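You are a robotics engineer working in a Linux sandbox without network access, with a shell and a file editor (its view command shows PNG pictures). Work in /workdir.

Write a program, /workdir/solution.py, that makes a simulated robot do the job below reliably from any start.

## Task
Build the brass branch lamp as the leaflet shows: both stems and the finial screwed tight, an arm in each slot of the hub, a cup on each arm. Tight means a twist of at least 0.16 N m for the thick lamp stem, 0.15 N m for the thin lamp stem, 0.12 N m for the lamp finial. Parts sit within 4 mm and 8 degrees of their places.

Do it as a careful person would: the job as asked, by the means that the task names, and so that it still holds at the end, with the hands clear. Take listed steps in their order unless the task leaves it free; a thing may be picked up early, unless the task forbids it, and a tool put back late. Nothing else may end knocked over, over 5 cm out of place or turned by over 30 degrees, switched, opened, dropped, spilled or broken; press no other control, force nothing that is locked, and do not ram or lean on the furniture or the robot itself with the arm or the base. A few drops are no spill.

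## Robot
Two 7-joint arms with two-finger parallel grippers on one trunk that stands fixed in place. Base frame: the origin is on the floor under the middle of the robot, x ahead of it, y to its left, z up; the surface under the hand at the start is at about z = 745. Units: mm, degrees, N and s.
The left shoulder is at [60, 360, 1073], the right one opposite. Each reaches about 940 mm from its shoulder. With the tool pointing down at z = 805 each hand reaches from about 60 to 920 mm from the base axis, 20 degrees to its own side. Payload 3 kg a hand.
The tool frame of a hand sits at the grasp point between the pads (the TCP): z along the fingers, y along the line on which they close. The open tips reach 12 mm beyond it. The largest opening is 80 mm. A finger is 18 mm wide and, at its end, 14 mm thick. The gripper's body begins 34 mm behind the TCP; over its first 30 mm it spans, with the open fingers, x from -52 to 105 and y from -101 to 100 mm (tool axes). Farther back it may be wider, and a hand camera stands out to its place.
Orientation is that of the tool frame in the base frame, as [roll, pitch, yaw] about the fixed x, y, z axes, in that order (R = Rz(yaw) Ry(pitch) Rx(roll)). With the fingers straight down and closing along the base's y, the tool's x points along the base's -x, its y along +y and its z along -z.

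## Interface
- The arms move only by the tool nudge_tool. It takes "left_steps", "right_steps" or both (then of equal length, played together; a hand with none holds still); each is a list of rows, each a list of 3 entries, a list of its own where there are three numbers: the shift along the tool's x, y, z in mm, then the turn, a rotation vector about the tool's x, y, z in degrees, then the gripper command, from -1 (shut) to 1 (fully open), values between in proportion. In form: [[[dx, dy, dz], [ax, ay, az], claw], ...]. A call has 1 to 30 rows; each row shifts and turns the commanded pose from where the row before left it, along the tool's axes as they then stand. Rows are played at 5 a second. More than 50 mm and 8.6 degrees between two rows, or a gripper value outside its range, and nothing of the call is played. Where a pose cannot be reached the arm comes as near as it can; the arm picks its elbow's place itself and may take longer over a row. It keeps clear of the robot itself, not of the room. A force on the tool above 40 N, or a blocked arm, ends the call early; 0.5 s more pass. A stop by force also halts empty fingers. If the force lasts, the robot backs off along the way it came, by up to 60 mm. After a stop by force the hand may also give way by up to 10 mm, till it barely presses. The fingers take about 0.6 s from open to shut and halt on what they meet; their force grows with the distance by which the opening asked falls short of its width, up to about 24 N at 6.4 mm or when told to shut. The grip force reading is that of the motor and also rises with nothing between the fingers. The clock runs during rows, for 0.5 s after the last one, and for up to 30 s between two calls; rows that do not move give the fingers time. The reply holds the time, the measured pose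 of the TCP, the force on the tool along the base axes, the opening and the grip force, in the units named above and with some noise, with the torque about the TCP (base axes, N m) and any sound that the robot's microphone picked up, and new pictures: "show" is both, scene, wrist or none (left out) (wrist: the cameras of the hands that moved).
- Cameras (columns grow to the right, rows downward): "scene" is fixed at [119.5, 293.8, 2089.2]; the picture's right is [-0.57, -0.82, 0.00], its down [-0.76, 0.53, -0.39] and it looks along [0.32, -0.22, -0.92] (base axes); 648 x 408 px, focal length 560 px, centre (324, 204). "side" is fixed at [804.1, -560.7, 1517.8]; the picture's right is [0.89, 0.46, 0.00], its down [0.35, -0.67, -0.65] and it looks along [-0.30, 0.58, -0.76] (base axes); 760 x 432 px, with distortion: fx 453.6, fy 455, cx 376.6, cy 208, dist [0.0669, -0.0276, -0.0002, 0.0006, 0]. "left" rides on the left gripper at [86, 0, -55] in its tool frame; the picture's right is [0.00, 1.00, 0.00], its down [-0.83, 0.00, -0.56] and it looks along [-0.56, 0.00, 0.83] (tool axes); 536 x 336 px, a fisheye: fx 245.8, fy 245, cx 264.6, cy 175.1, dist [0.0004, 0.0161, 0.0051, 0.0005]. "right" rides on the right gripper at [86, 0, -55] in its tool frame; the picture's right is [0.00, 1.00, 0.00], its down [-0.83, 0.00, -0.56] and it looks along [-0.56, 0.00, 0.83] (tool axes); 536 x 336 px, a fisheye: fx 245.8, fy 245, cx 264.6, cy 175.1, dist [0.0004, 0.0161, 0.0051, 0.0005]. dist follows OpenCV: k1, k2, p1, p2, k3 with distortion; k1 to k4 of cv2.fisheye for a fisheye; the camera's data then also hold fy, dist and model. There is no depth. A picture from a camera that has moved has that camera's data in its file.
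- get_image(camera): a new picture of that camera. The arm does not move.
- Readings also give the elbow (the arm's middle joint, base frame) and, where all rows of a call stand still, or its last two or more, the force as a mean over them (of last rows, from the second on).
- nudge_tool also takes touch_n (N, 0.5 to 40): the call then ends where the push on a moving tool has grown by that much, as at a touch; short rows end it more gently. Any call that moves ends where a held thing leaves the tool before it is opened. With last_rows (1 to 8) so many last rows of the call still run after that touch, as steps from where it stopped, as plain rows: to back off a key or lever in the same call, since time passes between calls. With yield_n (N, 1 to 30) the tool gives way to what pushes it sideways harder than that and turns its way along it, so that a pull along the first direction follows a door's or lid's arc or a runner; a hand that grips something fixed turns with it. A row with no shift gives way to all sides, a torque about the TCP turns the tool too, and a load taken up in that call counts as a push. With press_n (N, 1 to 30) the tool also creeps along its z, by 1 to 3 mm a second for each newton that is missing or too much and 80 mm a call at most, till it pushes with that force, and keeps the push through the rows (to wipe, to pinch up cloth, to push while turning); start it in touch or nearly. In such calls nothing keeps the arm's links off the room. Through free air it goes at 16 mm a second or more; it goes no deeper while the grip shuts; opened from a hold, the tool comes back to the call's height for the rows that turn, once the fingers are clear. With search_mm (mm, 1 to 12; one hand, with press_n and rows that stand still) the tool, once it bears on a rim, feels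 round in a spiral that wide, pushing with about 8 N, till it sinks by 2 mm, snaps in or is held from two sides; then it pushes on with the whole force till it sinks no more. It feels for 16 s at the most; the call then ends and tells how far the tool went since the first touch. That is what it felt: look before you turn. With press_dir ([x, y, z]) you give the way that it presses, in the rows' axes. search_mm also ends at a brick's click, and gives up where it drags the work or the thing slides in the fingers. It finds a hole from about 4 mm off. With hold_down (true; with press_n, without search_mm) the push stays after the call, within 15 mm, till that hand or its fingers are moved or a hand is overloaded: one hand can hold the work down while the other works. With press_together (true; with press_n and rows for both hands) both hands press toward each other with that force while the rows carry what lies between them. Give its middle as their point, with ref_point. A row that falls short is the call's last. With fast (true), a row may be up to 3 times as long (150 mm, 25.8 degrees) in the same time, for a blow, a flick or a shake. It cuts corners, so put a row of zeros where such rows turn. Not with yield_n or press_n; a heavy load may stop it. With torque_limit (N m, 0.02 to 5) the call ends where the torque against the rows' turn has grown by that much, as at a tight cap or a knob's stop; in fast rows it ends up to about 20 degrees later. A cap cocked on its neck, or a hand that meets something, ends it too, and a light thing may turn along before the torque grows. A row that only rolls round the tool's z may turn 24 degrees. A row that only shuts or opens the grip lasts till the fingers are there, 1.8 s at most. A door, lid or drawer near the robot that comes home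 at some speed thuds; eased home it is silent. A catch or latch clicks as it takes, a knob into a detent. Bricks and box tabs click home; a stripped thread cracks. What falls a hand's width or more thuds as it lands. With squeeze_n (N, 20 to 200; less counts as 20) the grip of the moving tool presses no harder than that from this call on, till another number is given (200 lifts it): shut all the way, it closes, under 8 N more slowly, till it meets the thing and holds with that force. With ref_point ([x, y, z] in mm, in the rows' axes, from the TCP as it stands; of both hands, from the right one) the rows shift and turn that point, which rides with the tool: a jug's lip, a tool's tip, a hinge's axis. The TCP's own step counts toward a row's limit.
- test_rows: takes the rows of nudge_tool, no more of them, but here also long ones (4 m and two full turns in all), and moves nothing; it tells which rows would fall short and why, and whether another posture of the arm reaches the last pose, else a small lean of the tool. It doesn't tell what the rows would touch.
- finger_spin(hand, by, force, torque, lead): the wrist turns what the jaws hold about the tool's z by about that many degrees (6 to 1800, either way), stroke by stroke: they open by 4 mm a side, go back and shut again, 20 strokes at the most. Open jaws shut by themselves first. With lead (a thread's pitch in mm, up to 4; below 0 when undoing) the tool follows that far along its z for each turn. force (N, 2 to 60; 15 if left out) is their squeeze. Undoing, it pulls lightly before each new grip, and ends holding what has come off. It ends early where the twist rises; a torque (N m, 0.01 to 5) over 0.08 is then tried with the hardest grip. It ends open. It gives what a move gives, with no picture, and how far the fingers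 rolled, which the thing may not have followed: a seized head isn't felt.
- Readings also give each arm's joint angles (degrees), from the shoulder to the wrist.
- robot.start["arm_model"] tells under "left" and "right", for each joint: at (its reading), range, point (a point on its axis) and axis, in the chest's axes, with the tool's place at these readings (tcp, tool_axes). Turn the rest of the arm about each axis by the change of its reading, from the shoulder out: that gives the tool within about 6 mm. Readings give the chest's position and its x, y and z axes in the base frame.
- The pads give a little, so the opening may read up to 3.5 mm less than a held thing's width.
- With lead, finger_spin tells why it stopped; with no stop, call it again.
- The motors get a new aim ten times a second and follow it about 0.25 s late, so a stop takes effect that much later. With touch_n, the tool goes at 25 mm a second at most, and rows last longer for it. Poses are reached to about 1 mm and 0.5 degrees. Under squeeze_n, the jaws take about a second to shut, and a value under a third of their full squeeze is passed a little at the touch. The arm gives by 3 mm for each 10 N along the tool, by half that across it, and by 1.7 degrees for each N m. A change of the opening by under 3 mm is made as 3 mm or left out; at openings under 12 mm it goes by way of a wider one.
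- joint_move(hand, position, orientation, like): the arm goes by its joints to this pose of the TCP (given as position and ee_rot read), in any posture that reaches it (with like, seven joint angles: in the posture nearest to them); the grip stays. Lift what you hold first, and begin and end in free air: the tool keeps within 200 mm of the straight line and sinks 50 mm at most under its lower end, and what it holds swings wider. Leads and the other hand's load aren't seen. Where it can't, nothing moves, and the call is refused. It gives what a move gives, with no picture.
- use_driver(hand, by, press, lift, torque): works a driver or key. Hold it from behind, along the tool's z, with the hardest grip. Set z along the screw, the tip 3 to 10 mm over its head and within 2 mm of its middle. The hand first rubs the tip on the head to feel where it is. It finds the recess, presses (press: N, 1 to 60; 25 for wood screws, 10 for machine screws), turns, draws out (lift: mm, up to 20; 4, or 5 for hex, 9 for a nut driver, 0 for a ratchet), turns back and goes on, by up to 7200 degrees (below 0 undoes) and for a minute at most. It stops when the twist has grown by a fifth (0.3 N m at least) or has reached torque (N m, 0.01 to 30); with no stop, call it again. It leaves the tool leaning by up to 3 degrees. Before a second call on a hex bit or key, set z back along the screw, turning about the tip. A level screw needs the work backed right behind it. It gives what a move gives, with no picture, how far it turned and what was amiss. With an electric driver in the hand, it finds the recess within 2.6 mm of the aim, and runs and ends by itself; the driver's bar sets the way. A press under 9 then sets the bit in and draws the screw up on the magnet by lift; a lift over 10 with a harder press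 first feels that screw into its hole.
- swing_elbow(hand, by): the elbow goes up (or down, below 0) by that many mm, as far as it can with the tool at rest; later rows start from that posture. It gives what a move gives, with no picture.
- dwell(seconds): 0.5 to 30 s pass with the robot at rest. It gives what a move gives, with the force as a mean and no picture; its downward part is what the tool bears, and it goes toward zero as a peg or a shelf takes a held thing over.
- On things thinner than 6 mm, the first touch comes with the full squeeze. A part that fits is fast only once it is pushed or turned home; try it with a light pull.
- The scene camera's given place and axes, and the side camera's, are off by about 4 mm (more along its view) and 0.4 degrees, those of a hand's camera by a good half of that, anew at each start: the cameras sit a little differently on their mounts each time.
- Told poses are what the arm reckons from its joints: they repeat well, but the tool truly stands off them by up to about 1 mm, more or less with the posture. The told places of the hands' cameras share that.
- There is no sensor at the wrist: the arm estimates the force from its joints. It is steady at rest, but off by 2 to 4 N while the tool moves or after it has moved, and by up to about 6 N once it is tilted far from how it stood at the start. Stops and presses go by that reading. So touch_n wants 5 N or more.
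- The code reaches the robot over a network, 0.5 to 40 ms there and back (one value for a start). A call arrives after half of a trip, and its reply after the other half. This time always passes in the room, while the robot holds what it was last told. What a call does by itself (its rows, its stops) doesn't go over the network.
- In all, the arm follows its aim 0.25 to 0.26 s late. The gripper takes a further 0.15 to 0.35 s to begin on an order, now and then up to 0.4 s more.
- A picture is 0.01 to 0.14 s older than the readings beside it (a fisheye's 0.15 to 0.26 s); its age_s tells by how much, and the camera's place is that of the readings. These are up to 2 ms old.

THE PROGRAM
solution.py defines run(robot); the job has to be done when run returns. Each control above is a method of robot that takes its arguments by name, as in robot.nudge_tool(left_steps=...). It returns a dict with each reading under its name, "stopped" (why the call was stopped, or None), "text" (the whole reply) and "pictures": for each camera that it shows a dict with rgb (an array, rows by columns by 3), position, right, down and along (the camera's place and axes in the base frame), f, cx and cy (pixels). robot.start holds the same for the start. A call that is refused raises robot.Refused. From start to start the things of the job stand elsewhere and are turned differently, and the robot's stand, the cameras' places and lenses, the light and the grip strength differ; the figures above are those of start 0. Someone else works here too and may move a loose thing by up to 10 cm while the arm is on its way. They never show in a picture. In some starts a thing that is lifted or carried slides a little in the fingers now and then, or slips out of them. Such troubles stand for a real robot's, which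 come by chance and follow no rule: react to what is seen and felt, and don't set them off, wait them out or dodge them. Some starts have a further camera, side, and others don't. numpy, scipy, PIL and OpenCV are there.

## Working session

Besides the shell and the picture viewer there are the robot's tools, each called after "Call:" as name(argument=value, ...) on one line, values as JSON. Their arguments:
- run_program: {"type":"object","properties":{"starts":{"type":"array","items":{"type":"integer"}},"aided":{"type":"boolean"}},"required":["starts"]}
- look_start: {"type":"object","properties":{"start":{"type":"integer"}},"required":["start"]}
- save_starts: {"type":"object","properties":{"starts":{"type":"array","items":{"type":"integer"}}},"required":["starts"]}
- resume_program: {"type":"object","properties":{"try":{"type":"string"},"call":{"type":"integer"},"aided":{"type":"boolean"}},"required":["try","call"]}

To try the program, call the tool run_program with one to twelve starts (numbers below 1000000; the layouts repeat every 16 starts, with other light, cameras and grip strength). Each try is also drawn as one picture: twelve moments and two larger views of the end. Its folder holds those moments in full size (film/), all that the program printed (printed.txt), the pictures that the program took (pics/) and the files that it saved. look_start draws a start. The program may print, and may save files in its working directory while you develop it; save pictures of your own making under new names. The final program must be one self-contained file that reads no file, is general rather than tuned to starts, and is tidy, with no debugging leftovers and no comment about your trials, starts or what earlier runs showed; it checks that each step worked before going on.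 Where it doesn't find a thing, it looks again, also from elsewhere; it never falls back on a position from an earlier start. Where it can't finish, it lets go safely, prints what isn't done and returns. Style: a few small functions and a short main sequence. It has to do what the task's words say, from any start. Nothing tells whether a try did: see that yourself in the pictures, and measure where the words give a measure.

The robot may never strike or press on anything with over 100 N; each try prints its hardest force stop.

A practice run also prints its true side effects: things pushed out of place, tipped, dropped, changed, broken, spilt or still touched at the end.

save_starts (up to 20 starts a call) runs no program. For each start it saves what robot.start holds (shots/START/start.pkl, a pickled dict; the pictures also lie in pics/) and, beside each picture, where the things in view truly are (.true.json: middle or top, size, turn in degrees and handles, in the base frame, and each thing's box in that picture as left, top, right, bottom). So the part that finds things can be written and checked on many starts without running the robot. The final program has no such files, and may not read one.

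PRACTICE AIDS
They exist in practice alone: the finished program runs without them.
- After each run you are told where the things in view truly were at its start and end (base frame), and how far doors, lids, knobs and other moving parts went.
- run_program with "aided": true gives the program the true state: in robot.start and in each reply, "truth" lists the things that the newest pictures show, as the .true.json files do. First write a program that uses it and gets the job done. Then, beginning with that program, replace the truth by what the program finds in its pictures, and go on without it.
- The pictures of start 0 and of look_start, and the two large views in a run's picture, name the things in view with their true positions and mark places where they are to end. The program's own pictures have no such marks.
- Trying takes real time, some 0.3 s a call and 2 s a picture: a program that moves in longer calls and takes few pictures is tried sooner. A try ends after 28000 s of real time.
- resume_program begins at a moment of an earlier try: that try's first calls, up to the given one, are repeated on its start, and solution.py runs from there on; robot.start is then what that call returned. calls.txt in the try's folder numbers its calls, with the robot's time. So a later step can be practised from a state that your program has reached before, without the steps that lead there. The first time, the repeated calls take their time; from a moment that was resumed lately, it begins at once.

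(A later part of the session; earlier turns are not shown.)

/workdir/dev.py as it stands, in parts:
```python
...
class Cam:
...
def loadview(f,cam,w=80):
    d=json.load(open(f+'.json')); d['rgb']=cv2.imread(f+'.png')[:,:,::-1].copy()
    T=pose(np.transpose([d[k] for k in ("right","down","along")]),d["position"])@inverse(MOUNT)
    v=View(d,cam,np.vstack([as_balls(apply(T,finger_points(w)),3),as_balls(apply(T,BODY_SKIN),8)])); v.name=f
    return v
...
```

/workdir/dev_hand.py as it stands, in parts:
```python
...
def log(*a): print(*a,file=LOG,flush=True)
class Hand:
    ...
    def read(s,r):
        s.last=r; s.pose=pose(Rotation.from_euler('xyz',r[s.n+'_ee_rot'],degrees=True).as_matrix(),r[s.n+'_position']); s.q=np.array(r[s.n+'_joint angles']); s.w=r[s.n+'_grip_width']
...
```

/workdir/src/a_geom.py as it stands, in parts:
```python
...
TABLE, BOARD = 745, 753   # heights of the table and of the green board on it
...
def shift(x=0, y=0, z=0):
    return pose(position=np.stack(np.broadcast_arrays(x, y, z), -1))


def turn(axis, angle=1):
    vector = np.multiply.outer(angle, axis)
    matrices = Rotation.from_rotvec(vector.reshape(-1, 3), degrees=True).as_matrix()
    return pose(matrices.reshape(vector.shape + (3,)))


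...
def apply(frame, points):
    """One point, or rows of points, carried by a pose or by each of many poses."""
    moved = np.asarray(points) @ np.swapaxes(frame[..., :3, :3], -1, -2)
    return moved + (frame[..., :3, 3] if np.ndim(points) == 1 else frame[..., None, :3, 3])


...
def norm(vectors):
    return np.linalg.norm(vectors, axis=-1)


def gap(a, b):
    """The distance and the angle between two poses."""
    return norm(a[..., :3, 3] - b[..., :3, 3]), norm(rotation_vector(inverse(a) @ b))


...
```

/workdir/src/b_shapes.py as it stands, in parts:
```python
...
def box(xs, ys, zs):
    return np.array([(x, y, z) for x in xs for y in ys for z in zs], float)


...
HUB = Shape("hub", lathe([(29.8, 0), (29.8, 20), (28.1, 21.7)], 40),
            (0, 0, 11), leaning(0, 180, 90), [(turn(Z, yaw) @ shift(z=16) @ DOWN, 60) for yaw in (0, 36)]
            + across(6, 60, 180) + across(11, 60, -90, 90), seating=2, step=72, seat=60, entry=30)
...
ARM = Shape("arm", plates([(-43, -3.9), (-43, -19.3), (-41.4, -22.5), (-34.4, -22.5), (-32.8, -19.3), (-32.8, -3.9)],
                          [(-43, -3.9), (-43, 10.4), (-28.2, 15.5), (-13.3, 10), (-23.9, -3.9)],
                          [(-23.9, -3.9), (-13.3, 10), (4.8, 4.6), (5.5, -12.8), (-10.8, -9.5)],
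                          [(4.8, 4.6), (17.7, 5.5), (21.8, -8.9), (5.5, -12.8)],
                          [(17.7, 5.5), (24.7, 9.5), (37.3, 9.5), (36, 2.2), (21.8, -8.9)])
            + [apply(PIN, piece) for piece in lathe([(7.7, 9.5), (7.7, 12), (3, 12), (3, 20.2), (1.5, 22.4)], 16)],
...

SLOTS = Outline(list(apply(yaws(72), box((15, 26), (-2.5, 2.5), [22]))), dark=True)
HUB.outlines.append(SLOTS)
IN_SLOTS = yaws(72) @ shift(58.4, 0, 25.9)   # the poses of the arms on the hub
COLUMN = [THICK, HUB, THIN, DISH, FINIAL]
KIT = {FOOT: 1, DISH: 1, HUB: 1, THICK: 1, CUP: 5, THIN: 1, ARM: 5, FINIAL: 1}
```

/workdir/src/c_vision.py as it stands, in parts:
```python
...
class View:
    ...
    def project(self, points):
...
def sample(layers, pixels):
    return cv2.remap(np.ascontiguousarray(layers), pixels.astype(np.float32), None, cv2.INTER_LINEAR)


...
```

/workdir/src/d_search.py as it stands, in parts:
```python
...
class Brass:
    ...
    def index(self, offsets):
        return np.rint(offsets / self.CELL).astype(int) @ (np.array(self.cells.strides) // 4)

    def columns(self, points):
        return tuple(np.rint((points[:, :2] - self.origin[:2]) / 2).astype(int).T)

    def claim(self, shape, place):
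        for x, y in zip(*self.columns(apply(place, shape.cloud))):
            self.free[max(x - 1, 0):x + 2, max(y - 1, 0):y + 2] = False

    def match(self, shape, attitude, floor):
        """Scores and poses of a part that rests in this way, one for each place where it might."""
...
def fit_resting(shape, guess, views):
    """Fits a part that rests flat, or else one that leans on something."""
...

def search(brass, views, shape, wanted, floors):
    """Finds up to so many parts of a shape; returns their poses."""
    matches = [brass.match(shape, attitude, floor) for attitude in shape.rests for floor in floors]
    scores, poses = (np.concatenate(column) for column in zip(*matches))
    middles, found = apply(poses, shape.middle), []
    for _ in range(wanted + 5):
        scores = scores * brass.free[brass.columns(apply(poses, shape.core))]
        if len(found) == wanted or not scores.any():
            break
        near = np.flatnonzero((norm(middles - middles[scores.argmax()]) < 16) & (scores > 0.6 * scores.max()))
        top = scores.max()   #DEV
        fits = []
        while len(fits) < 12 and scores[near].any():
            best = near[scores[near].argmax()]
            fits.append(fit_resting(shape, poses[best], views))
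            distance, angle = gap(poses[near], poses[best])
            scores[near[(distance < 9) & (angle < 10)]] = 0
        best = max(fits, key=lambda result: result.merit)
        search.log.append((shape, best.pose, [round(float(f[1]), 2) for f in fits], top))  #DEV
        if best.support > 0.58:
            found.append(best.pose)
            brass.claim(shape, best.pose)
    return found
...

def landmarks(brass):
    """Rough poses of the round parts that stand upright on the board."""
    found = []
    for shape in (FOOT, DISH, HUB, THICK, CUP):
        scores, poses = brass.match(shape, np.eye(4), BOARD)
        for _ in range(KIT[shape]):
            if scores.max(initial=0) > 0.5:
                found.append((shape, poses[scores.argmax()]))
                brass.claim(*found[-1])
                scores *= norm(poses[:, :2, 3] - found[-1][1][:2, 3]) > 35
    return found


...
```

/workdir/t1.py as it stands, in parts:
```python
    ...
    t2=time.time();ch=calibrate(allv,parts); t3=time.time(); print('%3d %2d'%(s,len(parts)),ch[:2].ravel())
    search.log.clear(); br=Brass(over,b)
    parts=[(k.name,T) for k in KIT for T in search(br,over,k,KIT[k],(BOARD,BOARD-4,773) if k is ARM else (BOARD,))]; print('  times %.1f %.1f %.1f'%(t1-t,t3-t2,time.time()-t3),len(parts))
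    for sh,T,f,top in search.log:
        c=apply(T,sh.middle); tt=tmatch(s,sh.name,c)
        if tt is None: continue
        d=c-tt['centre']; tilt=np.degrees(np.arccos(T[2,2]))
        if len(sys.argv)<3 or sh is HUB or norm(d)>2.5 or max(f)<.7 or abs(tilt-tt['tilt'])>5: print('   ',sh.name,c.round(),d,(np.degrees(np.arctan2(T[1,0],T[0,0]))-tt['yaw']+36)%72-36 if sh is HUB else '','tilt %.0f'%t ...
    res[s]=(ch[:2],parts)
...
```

View /workdir/v/a.png

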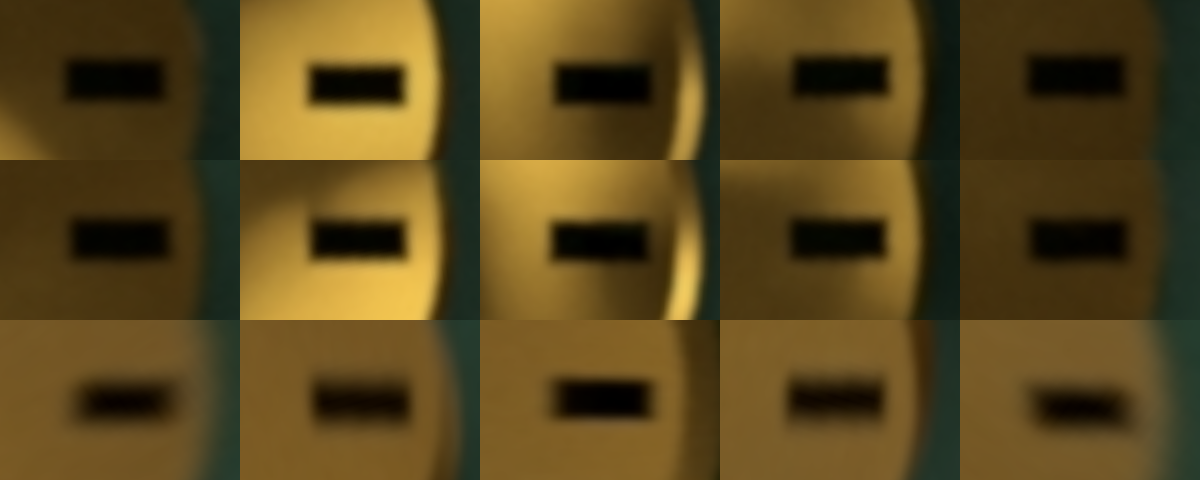

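```bash
cd /workdir && python3 - <<'E'
def sub(f,a,b,n=1):
    s=open(f).read(); assert a in s,(f,a); open(f,'w').write(s.replace(a,b,n))
f='src/b_shapes.py'
sub(f,"box((15, 26), (-2.5, 2.5), [22])","box((15.2, 24.8), (-2.05, 2.05), [22])")
sub(f,"shift(58.4, 0, 25.9)","shift(58, 0, 25.9)")
sub(f,"COLUMN = [","""RACK = shift(np.arange(-120, 101, 55), 235, 0)   # the blocks that hold arms, from the board's middle
IN_RACK = RACK @ turn(Z, -90) @ shift(38, 0, 22.7) @ turn(Y, 2)
COLUMN = [""")
f='src/d_search.py'
s=open(f).read(); a=s.index('def search('); b=s.index('def landmarks')
s=s[:a]+'''def search(brass, views, shape, wanted, floors, likely=np.zeros((0, 4, 4))):
    """Finds up to so many parts of a shape, trying the likely poses first; returns their poses."""
    matches = [brass.match(shape, attitude, floor) for attitude in shape.rests for floor in floors]
    scores, poses = (np.concatenate(column) for column in zip((np.full(len(likely), 9), likely), *matches))
    favour = np.where(poses[:, 2, 2] > 0.999, 1.1, 1)
    scores, middles, found = scores * favour, apply(poses, shape.middle), []
    for _ in range(wanted + len(likely) + 4):
        scores *= brass.free[brass.columns(apply(poses, shape.core))]
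        if len(found) == wanted or not scores.any():
            break
        near = np.flatnonzero((norm(middles - middles[scores.argmax()]) < 16) & (scores > 0.65 * scores.max()))
        top = scores.max()   #DEV
        fits = []
        while len(fits) < 8 and scores[near].any():
            best = near[scores[near].argmax()]
            result = fit_resting(shape, poses[best], views)
            fits.append(result._replace(merit=result.merit * favour[best]))
            distance, angle = gap(poses[near], poses[best])
            scores[near[(distance < 12) & (angle < 10)]] = 0
        best = max(fits, key=lambda result: result.merit)
        search.log.append((shape, best.pose, [round(float(f[1]), 2) for f in fits], top))  #DEV
        if best.support > 0.6:
            found.append(best.pose)
            brass.claim(shape, best.pose)
    return found
search.log = []  #DEV


def find_board(views):
    """The middle of the green board."""
    xs, ys = np.arange(200, 1100, 2.0), np.arange(-700, 800, 2.0)
    grid = np.stack(np.broadcast_arrays(xs[:, None], ys, BOARD), -1)
    votes = np.zeros(grid.shape[:2], np.float32)
    for view in views:
        red, green, blue = cv2.split(view.layers[..., :3])
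        votes += sample(np.where((green > 1.25 * red + 3) & (green > 1.1 * blue), 1, -1) * np.float32(view.open), view.project(grid))
    cover = cv2.blur(np.clip(votes, -1, 1), (401, 161), borderType=cv2.BORDER_CONSTANT)
    row, column = np.unravel_index(cover.argmax(), cover.shape)
    return np.array([xs[row], ys[column]])


'''+s[b:]
s=s.replace("sample(np.where((green > 1.25 * red + 3) & (green > 1.1 * blue), 1, -1) * np.float32(view.open), view.project(grid))","sample(np.float32(np.where((green > 1.25 * red + 3) & (green > 1.1 * blue), 1, -1) * view.open), view.project(grid))")
open(f,'w').write(s)
sub('t1.py',"(BOARD,BOARD-4,773) if k is ARM else (BOARD,))","(BOARD,BOARD-4,773) if k is ARM else (BOARD,),shift(*b,BOARD)@IN_RACK if k is ARM else np.zeros((0,4,4)))")
sub('t1.py',"search.log.clear();","b=find_board(over); print(b,find_board([loadview(f'runs/010_start{s}/pics/000_{n}',Cam()) for n in cams])); search.log.clear();")
sub('t1.py',"if tt is None: continue","if tt is None or top>5 and max(f)<.5: continue")
sub('t1.py'," or sh is HUB or"," or")
E
time python3 t1.py 1 2 4 6 7 8 9 11 12 13 14 15
```

```text
  1  8 [-0.45  0.11  1.15  0.16 -0.11  0.07  3.39  0.22  5.84 -0.08  0.03  0.07]
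[670.  78.] [670.  78.]
  times 0.6 0.5 3.5 16
  2  8 [-1.03 -0.05  0.75  0.    0.09  0.01 -1.35  1.62 -4.39 -0.12  0.04  0.36]
[668. 126.] [670. 128.]
  times 0.5 0.5 3.7 16
  4  8 [ 0.89 -0.15  1.53 -0.21 -0.09  0.33  0.22  1.77 -0.26 -0.13  0.02  0.19]
[568.  76.] [566.  80.]
  times 0.5 0.5 3.9 16
    arm [635. 334. 772.] [ 1.16  0.96 -2.41]  tilt 2 2 [0.85, 0.43, 0.31, 0.5, 0.27, 0.28, 0.41, 0.86] 0.54
  6  8 [-0.88  2.   -1.68  0.19  0.21 -0.21 -0.17  0.25 -1.33  0.04 -0.1   0.13]
[618.  26.] [616.  32.]
  times 0.5 0.5 3.4 16
  7  8 [ 0.39  4.33  0.02 -0.02  0.14  0.06 -2.26  1.15  0.44 -0.12  0.21 -0.05]
[668.  78.] [662.  74.]
  times 0.4 0.4 3.5 16
  8  9 [-0.4   0.38 -3.19 -0.09  0.47  0.18  0.23 -0.28 -3.77 -0.04  0.3   0.09]
[618.  26.] [618.  18.]
  times 0.4 0.5 4.0 16
    thin stem [ 670. -377.  765.] [ -3.49 -31.25   0.33]  tilt 90 90 [0.52, 0.51, 0.45, 0.19, 0.44, 0.47, 0.42] 0.52
    arm [487. 116. 758.] [ 0.27 -1.    0.95]  tilt 90 78 [0.86, 0.87, 0.49] 0.73
  9  9 [ 2.75  0.48  1.06  0.16 -0.06  0.04  0.36 -0.27 -3.54 -0.13 -0.1  -0.07]
[668. -22.] [672. -24.]
  times 0.4 0.5 3.2 16
 11  9 [-0.56  2.13  4.16 -0.05  0.21  0.18 -2.64  0.61 -0.38 -0.07  0.15  0.33]
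[668.  26.] [668.  26.]
  times 0.4 0.5 3.5 16
 12  7 [-0.21  0.95 -8.13 -0.2   0.1  -0.19 -0.58 -0.52 -2.03 -0.01 -0.32  0.04]
[570. 128.] [568. 134.]
  times 0.4 0.4 3.6 16
 13  8 [-0.51  0.15 -2.23  0.2  -0.02  0.1   0.23 -0.76  2.14  0.04  0.07  0.34]
[618. 126.] [618. 124.]
  times 0.4 0.5 4.0 16
    arm [476. 140. 758.] [-0.34  0.46  0.1 ]  tilt 90 99 [0.86, 0.53, 0.85] 0.79
 14  8 [ 0.68 -0.64  2.04  0.04  0.28  0.07 -2.04  0.87  2.74  0.01 -0.04  0.29]
[568.  76.] [566.  74.]
  times 0.4 0.5 3.7 16
    arm [420. 213. 764.] [ 0.02 -0.02 -3.26]  tilt 14 14 [0.84, 0.85, 0.87, 0.6, 0.66, 0.88, 0.56, 0.63] 0.68
 15  8 [ 2.34  1.79 -0.88  0.23  0.01 -0.08 -2.93 -1.23  1.73 -0.15 -0.03 -0.19]
[618.  28.] [620.  28.]
  times 0.4 0.5 3.5 16
real	0m57.797s
user	1m3.956s
sys	0m3.215s
```

```bash
cd /workdir && ls && wc -l src/*.py && cat src/a_geom.py src/b_shapes.py
```

```text
cam.py
dev.py
dev_hand.py
exp.py
model11.py
mont.py
old
pics
runs
shots
solution.py
src
start0
t1.py
t2.py
tr.py
v
   81 src/a_geom.py
  126 src/b_shapes.py
  141 src/c_vision.py
  143 src/d_search.py
   46 src/e_kin.py
   35 src/f_body.py
  572 total
"""Builds the brass branch lamp in the leaflet's order.

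Poses are 4 x 4 matrices in the base frame; lengths are in mm and angles in degrees.
"""
import time   #DEV
import warnings
from collections import namedtuple

import cv2
import numpy as np
from scipy.spatial import ConvexHull, cKDTree
from scipy.spatial.transform import Rotation

X, Y, Z = np.eye(3)
TABLE, BOARD = 745, 753   # heights of the table and of the green board on it


class Trouble(Exception):
    """A step has not worked."""


# ---------------------------------------------------------------- poses

def pose(rotation=np.eye(3), position=(0, 0, 0)):
    rotation, position = np.asarray(rotation, float), np.asarray(position, float)
    out = np.zeros(np.broadcast_shapes(rotation.shape[:-2], position.shape[:-1]) + (4, 4))
    out[..., :3, :3], out[..., :3, 3], out[..., 3, 3] = rotation, position, 1
    return out


def shift(x=0, y=0, z=0):
    return pose(position=np.stack(np.broadcast_arrays(x, y, z), -1))


def turn(axis, angle=1):
    vector = np.multiply.outer(angle, axis)
    matrices = Rotation.from_rotvec(vector.reshape(-1, 3), degrees=True).as_matrix()
    return pose(matrices.reshape(vector.shape + (3,)))


def inverse(frame):
    return np.linalg.inv(frame)


def apply(frame, points):
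    """One point, or rows of points, carried by a pose or by each of many poses."""
    moved = np.asarray(points) @ np.swapaxes(frame[..., :3, :3], -1, -2)
    return moved + (frame[..., :3, 3] if np.ndim(points) == 1 else frame[..., None, :3, 3])


def rotation_vector(frame):
    return Rotation.from_matrix(frame[..., :3, :3]).as_rotvec(degrees=True)


def norm(vectors):
    return np.linalg.norm(vectors, axis=-1)


def gap(a, b):
    """The distance and the angle between two poses."""
    return norm(a[..., :3, 3] - b[..., :3, 3]), norm(rotation_vector(inverse(a) @ b))


def between(a, b, share):
    """The poses at these shares of the straight way from a to b."""
    path = a @ turn(rotation_vector(inverse(a) @ b), share)
    path[..., :3, 3] += np.multiply.outer(share, (b - a)[:3, 3])
    return path


def line(a, b, step=25):
    """Poses from a, left out, straight to b."""
    count = int(np.ceil(max(*np.divide(gap(a, b), (step, 8)), 1)))
    return between(a, b, np.arange(1, count + 1) / count)


def yaws(step):
    return turn(Z, np.arange(0, 360, step))


DOWN = turn(Y, 180)


# ---------------------------------------------------------------- shapes

def box(xs, ys, zs):
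    return np.array([(x, y, z) for x in xs for y in ys for z in zs], float)


def lathe(profile, sides=24):
    """The convex pieces of a turned part, from its radii and heights."""
    run = np.diff(profile, axis=0)
    hollows = 1 + np.flatnonzero(run[:-1, 0] * run[1:, 1] < run[:-1, 1] * run[1:, 0])
    ends, ring = [0, *hollows, len(run)], apply(yaws(360 / sides), X)
    return [np.vstack([r * ring + z * Z for r, z in profile[a:b + 1]]) for a, b in zip(ends, ends[1:])]


def plates(*outlines):
    return [np.array([(x, y, z) for x, z in corners for y in (-2.1, 2.1)]) for corners in outlines]


def skin(pieces, step):
    """Points on the surface of convex pieces, about a step apart."""
    random, points = np.random.default_rng(0), list(pieces)
    for piece in pieces:
        faces = piece[ConvexHull(piece).simplices]
        areas = norm(np.cross(faces[:, 1] - faces[:, 0], faces[:, 2] - faces[:, 0]))
        chosen = random.choice(len(faces), int(3 * areas.sum() / step ** 2), p=areas / areas.sum())
        points.append((random.dirichlet([0.6] * 3, len(chosen))[:, None] @ faces[chosen])[:, 0])
    points = np.vstack(points)
    return points[np.unique(np.floor(points / step), axis=0, return_index=True)[1]]


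class Outline:
    """Convex pieces, as a camera sees them: brass, or dark on brass."""

    def __init__(self, pieces, dark=False):
        self.pieces, self.dark, self.corners = pieces, dark, np.vstack(pieces)
        ends = np.cumsum([len(piece) for piece in pieces])
        self.spans = list(zip([0, *ends], ends))
        self.middle = (self.corners.min(0) + self.corners.max(0)) / 2
        self.outlines = [self]


class Shape(Outline):
    """A kind of part.

    rests:   its attitudes when it lies about; core is a point well inside it
    grasps:  poses of the tool on it and the widths there; seating counts the first ones, which may seat it
    step:    the turn about its axis after which it looks the same
    seat:    how far above its carrier it sits; entry is how far it slides down to get there
    thread:  how far it is then screwed down; twist is the torque that it needs, in N m
    """

    def __init__(self, name, pieces, core, rests, grasps, seating=1, step=15, seat=0, entry=0, thread=0, twist=0):
        super().__init__(pieces)
        self.name, self.core, self.rests, self.step = name, np.array(core, float), rests, step
        self.seat, self.entry, self.thread, self.twist = seat, entry, thread, twist
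        self.cloud, self.turns = skin(pieces, 3.5), yaws(step)
        self.grasps, self.widths = (np.array(column) for column in zip(*grasps))
        self.seating = np.arange(len(grasps)) < seating


def leaning(*angles):
    return list(turn(Y, np.array(angles)))


def across(height, width, *leans):
    """Grasps across a turned part: from its top (a lean of 0), its side or its bottom."""
    return [(shift(z=height) @ lean @ DOWN, width) for lean in leaning(*leans)]


def by_faces(x, z, *leans, sides=(0, 180)):
    """Grasps on the two faces of an arm, with the camera toward its tab (side 0) or toward its pin."""
    return [(shift(x, 0, z) @ lean @ turn(Z, side) @ DOWN, 4.2) for lean in leaning(*leans) for side in sides]


def by_edges(x, z, slope, width, *leans):
    """Grasps on two edges of an arm, from either face."""
    return [(shift(x, 0, z) @ turn(Y, slope) @ turn(X, face) @ shift(z=6) @ lean @ turn(Z, side) @ DOWN, width)
            for lean in leaning(*leans) for face in (90, -90) for side in (0, 180)]


FOOT = Shape("foot", lathe([(65.5, 0), (66.1, 5), (61, 8), (40, 14), (15, 26), (18, 28), (18, 32), (4.5, 32), (4.5, 41)], 48),
             (0, 0, 5), leaning(0), across(38, 36, 0))
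THICK = Shape("thick stem", lathe([(17.9, 0), (17.9, 10.6), (9.6, 15.7), (16.1, 23), (16.1, 42.9), (9.1, 51), (16.9, 56.2),
                                   (16.9, 60.2), (3.9, 60.2), (3.9, 89.7)]),
              (0, 0, 30), leaning(0, 90), across(61, 33.8, 0) + across(31, 32.2, -90, 90),
              seat=32, entry=9, thread=5, twist=0.16)
HUB = Shape("hub", lathe([(29.8, 0), (29.8, 20), (28.1, 21.7)], 40),
            (0, 0, 11), leaning(0, 180, 90), [(turn(Z, yaw) @ shift(z=16) @ DOWN, 60) for yaw in (0, 36)]
            + across(6, 60, 180) + across(11, 60, -90, 90), seating=2, step=72, seat=60, entry=30)
THIN = Shape("thin stem", lathe([(11.9, 0), (11.9, 10.5), (7.2, 16.5), (12.2, 23.7), (12.2, 43.5), (6.1, 52.1), (11, 59.3),
                                 (11, 62.5), (3, 62.5), (3, 94.2)]),
             (0, 0, 33), leaning(0, 90), across(66, 22, 0) + across(33, 24.5, -90, 90),
             seat=22, entry=8, thread=6, twist=0.15)
DISH = Shape("dish", lathe([(20.6, 0), (30.7, 7.5), (37, 13.8)], 10) + lathe([(9, 0), (9, 24)]),
             (0, 0, 10), leaning(0, 180, 162), across(25, 18, 0) + across(7, 70, 180, 162),
             step=36, seat=62, entry=32)
FINIAL = Shape("finial", lathe([(8.8, 0), (8.8, 10.6), (6.2, 13.3), (12.2, 18.4), (12.2, 30), (3.9, 41.2), (1.2, 47.8)]),
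               (0, 0, 24), leaning(0, 92), across(29, 24.5, 0) + across(3, 17.6, -90, 90),
               seat=24, entry=8, thread=6, twist=0.12)
CUP = Shape("cup", lathe([(12, 0), (12, 1.6), (6.5, 4), (6.5, 8)]) + lathe([(6.7, 8), (13.5, 12.1), (19.1, 18.9), (22, 26.6)], 10),
            (0, 0, 20), leaning(0, 180, 66), across(26, 42, 0) + across(1, 24, 180, -66, -90, 90),
            step=36, seat=12, entry=10.5)

PIN = shift(x=32)   # where an arm carries its cup
ARM_SEATING = [grasp for x, z, lean in [(13, 1, 20), (11, 1, 24), (10, 1, 28), (8, 2, 33), (6, 3, 40)]
               for grasp in by_faces(x, z, lean, sides=[180])]
ARM = Shape("arm", plates([(-43, -3.9), (-43, -19.3), (-41.4, -22.5), (-34.4, -22.5), (-32.8, -19.3), (-32.8, -3.9)],
                          [(-43, -3.9), (-43, 10.4), (-28.2, 15.5), (-13.3, 10), (-23.9, -3.9)],
                          [(-23.9, -3.9), (-13.3, 10), (4.8, 4.6), (5.5, -12.8), (-10.8, -9.5)],
                          [(4.8, 4.6), (17.7, 5.5), (21.8, -8.9), (5.5, -12.8)],
                          [(17.7, 5.5), (24.7, 9.5), (37.3, 9.5), (36, 2.2), (21.8, -8.9)])
            + [apply(PIN, piece) for piece in lathe([(7.7, 9.5), (7.7, 12), (3, 12), (3, 20.2), (1.5, 22.4)], 16)],
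            (-3, 0, -3), leaning(2, 14) + list(turn(Y, -4) @ turn(X, np.array([90, -90]))),
            ARM_SEATING + by_faces(8, 0, 0, 12) + by_faces(-10, 3, 0, -25) + by_faces(-24, 9, -25, -45) + by_faces(-36, 3, -100)
            + by_edges(-15, 1.5, 21, 17.5, 0, -25) + by_edges(-3, -2, 14, 17.5, 0, -25) + by_edges(12, -3, -9, 16.5, 0),
            seating=len(ARM_SEATING), step=360, entry=18.6)

SLOTS = Outline(list(apply(yaws(72), box((15.2, 24.8), (-2.05, 2.05), [22]))), dark=True)
HUB.outlines.append(SLOTS)
IN_SLOTS = yaws(72) @ shift(58, 0, 25.9)   # the poses of the arms on the hub
RACK = shift(np.arange(-120, 101, 55), 235, 0)   # the blocks that hold arms, from the board's middle
IN_RACK = RACK @ turn(Z, -90) @ shift(38, 0, 22.7) @ turn(Y, 2)
COLUMN = [THICK, HUB, THIN, DISH, FINIAL]
KIT = {FOOT: 1, DISH: 1, HUB: 1, THICK: 1, CUP: 5, THIN: 1, ARM: 5, FINIAL: 1}
```

```bash
cd /workdir && cat src/c_vision.py src/d_search.py
```

```text
# ---------------------------------------------------------------- pictures

MOUNT = pose(np.transpose([[0, 1, 0], [-0.829, 0, -0.559], [-0.559, 0, 0.829]]), [86, 0, -55])
BRASS_COLOUR = np.array([0.76, 0.6, 0.25])
BRASS, DARK = 3, 4   # a view's layers after red, green and blue

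# A fitted pose, the share of the outline that matches, and by how many the matching points outnumber the others.
Fit = namedtuple("Fit", "pose support merit")


class View:
    """One picture of a hand's camera, with the balls that stand for the robot blanked out."""

    def __init__(self, picture, hand, balls=np.zeros((0, 4))):
        self.hand = hand
        self.told = pose(np.transpose([picture[k] for k in ("right", "down", "along")]), picture["position"])
        self.focal = np.array([picture["f"], picture["fy"]])
        self.centre = np.array([picture["cx"], picture["cy"]])
        self.bend = np.r_[picture["dist"][3::-1], 1]
        rgb = cv2.GaussianBlur(picture["rgb"].astype(np.float32), (0, 0), 0.5)
        red, green, blue = cv2.split(rgb + 3)
        brass = 0.5 + (np.minimum(0.58 * green, 0.8 * green - 0.21 * red) - blue) / green / 0.2
        dark = 2 - 3 * red / cv2.morphologyEx(red, cv2.MORPH_CLOSE, np.ones((21, 21)))
        self.layers = np.dstack([rgb, np.clip(brass, 0, 1), np.clip(dark, 0, 1)])
        rows, columns = np.indices(green.shape)
        self.open = np.uint8(np.hypot(columns - self.centre[0], rows - self.centre[1]) < 1.12 * self.focal[0])
        self.open[[0, 1, -2, -1]] = self.open[:, [0, 1, -2, -1]] = 0
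        offsets = balls[:, :3] - self.frame[:3, 3]
        ahead = offsets @ self.frame[:3, 2] > 35
        sizes = self.focal[0] * balls[ahead, 3] / norm(offsets[ahead])
        for x, y, size in np.rint(np.c_[self.project(balls[ahead, :3]), sizes]).astype(int).tolist():
            cv2.circle(self.open, (x, y), size, 0, -1)

    @property
    def frame(self):
        return self.told @ self.hand.camera_error

    def project(self, points):
        frame = self.frame
        local = (points - frame[:3, 3]) @ frame[:3, :3]
        off = np.hypot(local[..., 0], local[..., 1]) + 1e-9
        angle = np.arctan2(off, local[..., 2])
        scale = angle * np.polyval(self.bend, np.minimum(angle, 1.4) ** 2) / off
        return self.centre + self.focal * local[..., :2] * scale[..., None]


def sample(layers, pixels):
    return cv2.remap(np.ascontiguousarray(layers), pixels.astype(np.float32), None, cv2.INTER_LINEAR)


def rim(view, shape, place):
    """Points on the outline of a shape, in its own frame, and their outward normals in the picture."""
    pixels = view.project(apply(place, shape.corners)).astype(np.float32)
    hulls = [first + cv2.convexHull(pixels[first:last], returnPoints=False)[:, 0] for first, last in shape.spans]
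    tail, head = np.concatenate(hulls), np.concatenate([np.roll(hull, -1) for hull in hulls])
    run = pixels[head] - pixels[tail]
    length = norm(run) + 1e-9
    normals = run[:, ::-1] * [1, -1] / length[:, None]
    ends = np.cumsum(length)
    marks = np.arange(0, ends[-1], max(2, ends[-1] / 900))
    edge = np.searchsorted(ends, marks)
    share = ((ends[edge] - marks) / length[edge])[:, None]
    spots = pixels[head[edge]] - share * run[edge]
    beyond = (spots + 0.2 * normals[edge]) @ normals.T - (pixels[tail] * normals).sum(1)
    starts = np.cumsum([0] + [len(hull) for hull in hulls[:-1]])
    keep = (np.maximum.reduceat(beyond, starts, axis=1).min(1) > 0) & (sample(view.open, spots[None])[0] > 0)
    edge, share = edge[keep], share[keep]
    rim.last = tail[edge], head[edge], share   #DEV
    return share * shape.corners[tail[edge]] + (1 - share) * shape.corners[head[edge]], normals[edge]


def find_edges(view, pixels, normals, reach, dark):
    """How far along each normal the shape ends, whether that edge is plain, and whether brass hides it."""
    offsets = np.arange(-reach - 2, reach + 2.1, 0.5)
    spots = pixels[:, None] + offsets[:, None] * normals[:, None]
    profile = sample(view.layers, spots)
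    change = profile[:, 5:-3, :3] - profile[:, 3:-5, :3]
    gleam = 0 if dark else change @ BRASS_COLOUR
    change = np.sqrt(np.maximum((change ** 2).sum(2) - 0.9 * gleam ** 2, 0))
    inside = profile[..., DARK if dark else BRASS]
    step = np.maximum(inside[:, :-8], inside[:, 2:-6]) - np.minimum(inside[:, 8:], inside[:, 6:-2])
    score = change / (change.max(1, keepdims=True) + 1e-6) * np.clip(2 * step - 0.4, 0, 1)
    score /= 1 + (offsets[4:-4] / (1.5 * reach)) ** 2
    best = np.clip(score.argmax(1), 1, score.shape[1] - 2)
    before, peak, after = (score[np.arange(len(best)), best + i] for i in (-1, 0, 1))
    fine = np.clip((after - before) / (2 * (2 * peak - before - after) + 1e-6), -1, 1)
    middle = len(offsets) // 2
    hidden = (profile[:, middle - 3:middle + 5, BRASS].min(1) > 0.5) & (not dark)
    return offsets[4 + best] + 0.5 * fine, peak > 0.3, hidden


def measure(view, shape, place, reach):
    """Weighted errors along an outline, their slopes and points, and how many points match and how many should."""
    local, normals = rim(view, shape, place)
    if not len(local) or shape.dark and apply(inverse(place), view.frame[:3, 3])[2] < 50:
        return np.zeros(0), np.zeros((0, 3)), np.zeros((0, 3)), 0, 0
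    points = apply(place, local)
    pixels = view.project(points + np.vstack([np.zeros(3), 0.1 * np.eye(3)])[:, None])
    error, plain, hidden = find_edges(view, pixels[0], normals, reach, shape.dark)
    weight = plain / np.sqrt(1 + (error / (0.22 * reach)) ** 2) / (0.4 + 0.2 * reach)
    weight *= np.clip(2.4 - 2 * np.abs(error) / reach, 0, 1)
    slopes = ((pixels[1:] - pixels[0]) * normals).sum(2).T / 0.1
    good = plain & (np.abs(error) < 1.3)
    measure.last = pixels[0], normals, error, weight   #DEV
    return weight * error, weight[:, None] * slopes, points, good.sum(), (good | ~hidden).sum()


def change_slopes(slopes, points, frame):
    """The slopes for shifts along and turns about a frame's axes."""
    turns = np.radians(np.cross(points - frame[:3, 3], slopes))
    return np.hstack([slopes @ frame[:3, :3], turns @ frame[:3, :3]])


def changed(change):
    return shift(*change[:3]) @ turn(change[3:])


def fit(shape, guess, views, doubt, axes=np.eye(4), start=np.zeros(6), reaches=(8, 6, 5, 4, 3, 3)):
    """Fits a shape to the views; doubt is the uncertainty of the guess along and about the axes."""
    pivot = pose(axes[:3, :3], apply(guess, shape.middle))
    prior, change = np.diag(np.array(doubt, float) ** -2), start
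    for reach in reaches:
        place = pivot @ changed(change) @ inverse(pivot) @ guess
        errors, slopes, points, good, seen = zip(*[measure(view, outline, place, reach)
                                                   for view in views for outline in shape.outlines])
        slopes = change_slopes(np.vstack(slopes), np.vstack(points), pivot @ shift(*change[:3]))
        change = change + np.linalg.solve(slopes.T @ slopes + prior, slopes.T @ np.concatenate(errors) - prior @ change)
    return Fit(pivot @ changed(change) @ inverse(pivot) @ guess, sum(good) / (sum(seen) + 12), 2 * sum(good) - sum(seen))


def locate(shape, guess, views, doubt, axes=np.eye(4)):
    """Like fit, but where the outline matches badly it also starts from poses round the guess."""
    best = fit(shape, guess, views, doubt, axes)
    for start in np.random.default_rng(0).uniform(-2.5, 2.5, (24, 6)) * doubt:
        if best.support > 0.72:
            break
        other = fit(shape, guess, views, doubt, axes, start)
        best = other if other.merit > best.merit + 5 else best
    return best


# ---------------------------------------------------------------- finding the parts

class Brass:
    """How surely each small cell over the board is brass, from what several views show along it."""

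    CELL = np.array([2.0, 2.0, 4.0])

    def __init__(self, views, board):
        self.origin = np.r_[board - [300, 600], TABLE - 4]
        size = (300, 600, 29)
        axes = [self.origin[i] + 2 * (np.arange(0, size[i], 4) + 1.5) for i in (0, 1)]
        coarse = np.stack(np.meshgrid(self.origin[2] + 4 * np.arange(size[2]), *axes, indexing="ij"), -1)
        total, count = np.zeros((2, size[2], size[0], size[1]), np.float32)
        for view in views:
            brass = cv2.dilate(view.layers[..., BRASS], np.ones((2, 2))) * view.open
            layers = np.dstack([brass, view.open]).astype(np.float32)
            for level, pixels in enumerate(view.project(coarse[..., [1, 2, 0]]).astype(np.float32)):
                seen = sample(layers, cv2.resize(pixels, None, fx=4, fy=4))
                total[level] += seen[..., 0]
                count[level] += seen[..., 1]
        self.cells = np.ascontiguousarray(np.moveaxis((total / np.maximum(count, 2)) ** 2, 0, 2))
        self.free = np.zeros(size[:2], bool)
        self.free[45:240, 45:-45] = True

    def index(self, offsets):
        return np.rint(offsets / self.CELL).astype(int) @ (np.array(self.cells.strides) // 4)

    def columns(self, points):
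        return tuple(np.rint((points[:, :2] - self.origin[:2]) / 2).astype(int).T)

    def claim(self, shape, place):
        for x, y in zip(*self.columns(apply(place, shape.cloud))):
            self.free[max(x - 1, 0):x + 2, max(y - 1, 0):y + 2] = False

    def match(self, shape, attitude, floor):
        """Scores and poses of a part that rests in this way, one for each place where it might."""
        core = apply(attitude, shape.core)
        points = apply(attitude, shape.cloud) - core
        around = np.vstack(apply(yaws(45), 5 * X)[:, None] + points)
        around = around[cKDTree(points[:, :2]).query(around[:, :2])[0] > 4.3]
        turns = turn(Z, np.arange(0, shape.step if abs(attitude[2, 2]) > 0.9999 else 360, 8))
        inner, outer = (self.index(apply(turns, np.random.default_rng(0).choice(p, 70))) for p in (points, around))
        height = floor - points[:, 2].min()
        cells = np.argwhere((self.cells[:, :, round((height - self.origin[2]) / 4)] > 0.4) & self.free)
        spots = np.c_[cells * 2 + self.origin[:2], np.full(len(cells), height)]
        flat, anchors = self.cells.ravel(), self.index(spots - self.origin)[:, None]
        spot, yaw = np.nonzero(flat[anchors[..., None] + inner[:, :12]].mean(2) > 0.45)
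        scores = flat[anchors[spot] + inner[yaw]].mean(1) - flat[anchors[spot] + outer[yaw]].mean(1)
        keep = scores > 0.25
        return scores[keep], pose(position=spots[spot[keep]]) @ turns[yaw[keep]] @ shift(*-core) @ attitude


FLAT, ASKEW = [6, 6, 0.3, 0.3, 0.3, 15], [6, 6, 4, 7, 7, 15]


def fit_resting(shape, guess, views):
    """Fits a part that rests flat, or else one that leans on something."""
    best = fit(shape, guess, views, FLAT)
    if 0.3 < best.support < 0.85:
        askew = fit(shape, best.pose, views, ASKEW)
        best = max(best, askew._replace(merit=0.85 * askew.merit), key=lambda result: result.merit)
    return best


def search(brass, views, shape, wanted, floors, likely=np.zeros((0, 4, 4))):
    """Finds up to so many parts of a shape, trying the likely poses first; returns their poses."""
    matches = [brass.match(shape, attitude, floor) for attitude in shape.rests for floor in floors]
    scores, poses = (np.concatenate(column) for column in zip((np.full(len(likely), 9), likely), *matches))
    favour = np.where(poses[:, 2, 2] > 0.999, 1.1, 1)
    scores, middles, found = scores * favour, apply(poses, shape.middle), []
    for _ in range(wanted + len(likely) + 4):
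        scores *= brass.free[brass.columns(apply(poses, shape.core))]
        if len(found) == wanted or not scores.any():
            break
        near = np.flatnonzero((norm(middles - middles[scores.argmax()]) < 16) & (scores > 0.65 * scores.max()))
        top = scores.max()   #DEV
        fits = []
        while len(fits) < 8 and scores[near].any():
            best = near[scores[near].argmax()]
            result = fit_resting(shape, poses[best], views)
            fits.append(result._replace(merit=result.merit * favour[best]))
            distance, angle = gap(poses[near], poses[best])
            scores[near[(distance < 12) & (angle < 10)]] = 0
        best = max(fits, key=lambda result: result.merit)
        search.log.append((shape, best.pose, [round(float(f[1]), 2) for f in fits], top))  #DEV
        if best.support > 0.6:
            found.append(best.pose)
            brass.claim(shape, best.pose)
    return found
search.log = []  #DEV


def find_board(views):
    """The middle of the green board."""
    xs, ys = np.arange(200, 1100, 2.0), np.arange(-700, 800, 2.0)
    grid = np.stack(np.broadcast_arrays(xs[:, None], ys, BOARD), -1)
    votes = np.zeros(grid.shape[:2], np.float32)
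    for view in views:
        red, green, blue = cv2.split(view.layers[..., :3])
        votes += sample(np.float32(np.where((green > 1.25 * red + 3) & (green > 1.1 * blue), 1, -1) * view.open), view.project(grid))
    cover = cv2.blur(np.clip(votes, -1, 1), (401, 161), borderType=cv2.BORDER_CONSTANT)
    row, column = np.unravel_index(cover.argmax(), cover.shape)
    return np.array([xs[row], ys[column]])


def landmarks(brass):
    """Rough poses of the round parts that stand upright on the board."""
    found = []
    for shape in (FOOT, DISH, HUB, THICK, CUP):
        scores, poses = brass.match(shape, np.eye(4), BOARD)
        for _ in range(KIT[shape]):
            if scores.max(initial=0) > 0.5:
                found.append((shape, poses[scores.argmax()]))
                brass.claim(*found[-1])
                scores *= norm(poses[:, :2, 3] - found[-1][1][:2, 3]) > 35
    return found


def calibrate(views, parts):
    """Finds how the cameras sit on their mounts, along with the poses of parts that stand on the board."""
    hands = list(dict.fromkeys(view.hand for view in views))
    prior = np.diag(np.array([3, 3, 4, 0.4, 0.4, 0.4] * len(hands) + [9, 9, 0.1, 0.1, 0.1, 20] * len(parts)) ** -2.0)
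    change = np.zeros((len(hands) + len(parts), 6))
    for reach in (14, 12, 10, 8, 6, 4, 3, 3):
        normal, pull = prior.copy(), -prior @ change.ravel()
        for number, (shape, place) in enumerate(parts, len(hands)):
            place = shift(*change[number, :3]) @ place @ turn(change[number, 3:])
            for view in views:
                errors, slopes, points, good, seen = measure(view, shape, place, reach)
                if reach < 5 and good < 0.5 * seen:
                    continue
                rows = np.zeros((len(errors),) + change.shape)
                rows[:, number] = change_slopes(slopes, points, pose(position=place[:3, 3]))
                rows[:, hands.index(view.hand)] = -change_slopes(slopes, points, view.frame)
                rows = rows.reshape(len(errors), change.size)
                normal += rows.T @ rows
                pull += rows.T @ errors
        change += np.linalg.solve(normal, pull).reshape(-1, 6)
        for hand, error in zip(hands, change):
            hand.camera_error = changed(error)
    return change  #DEV
```

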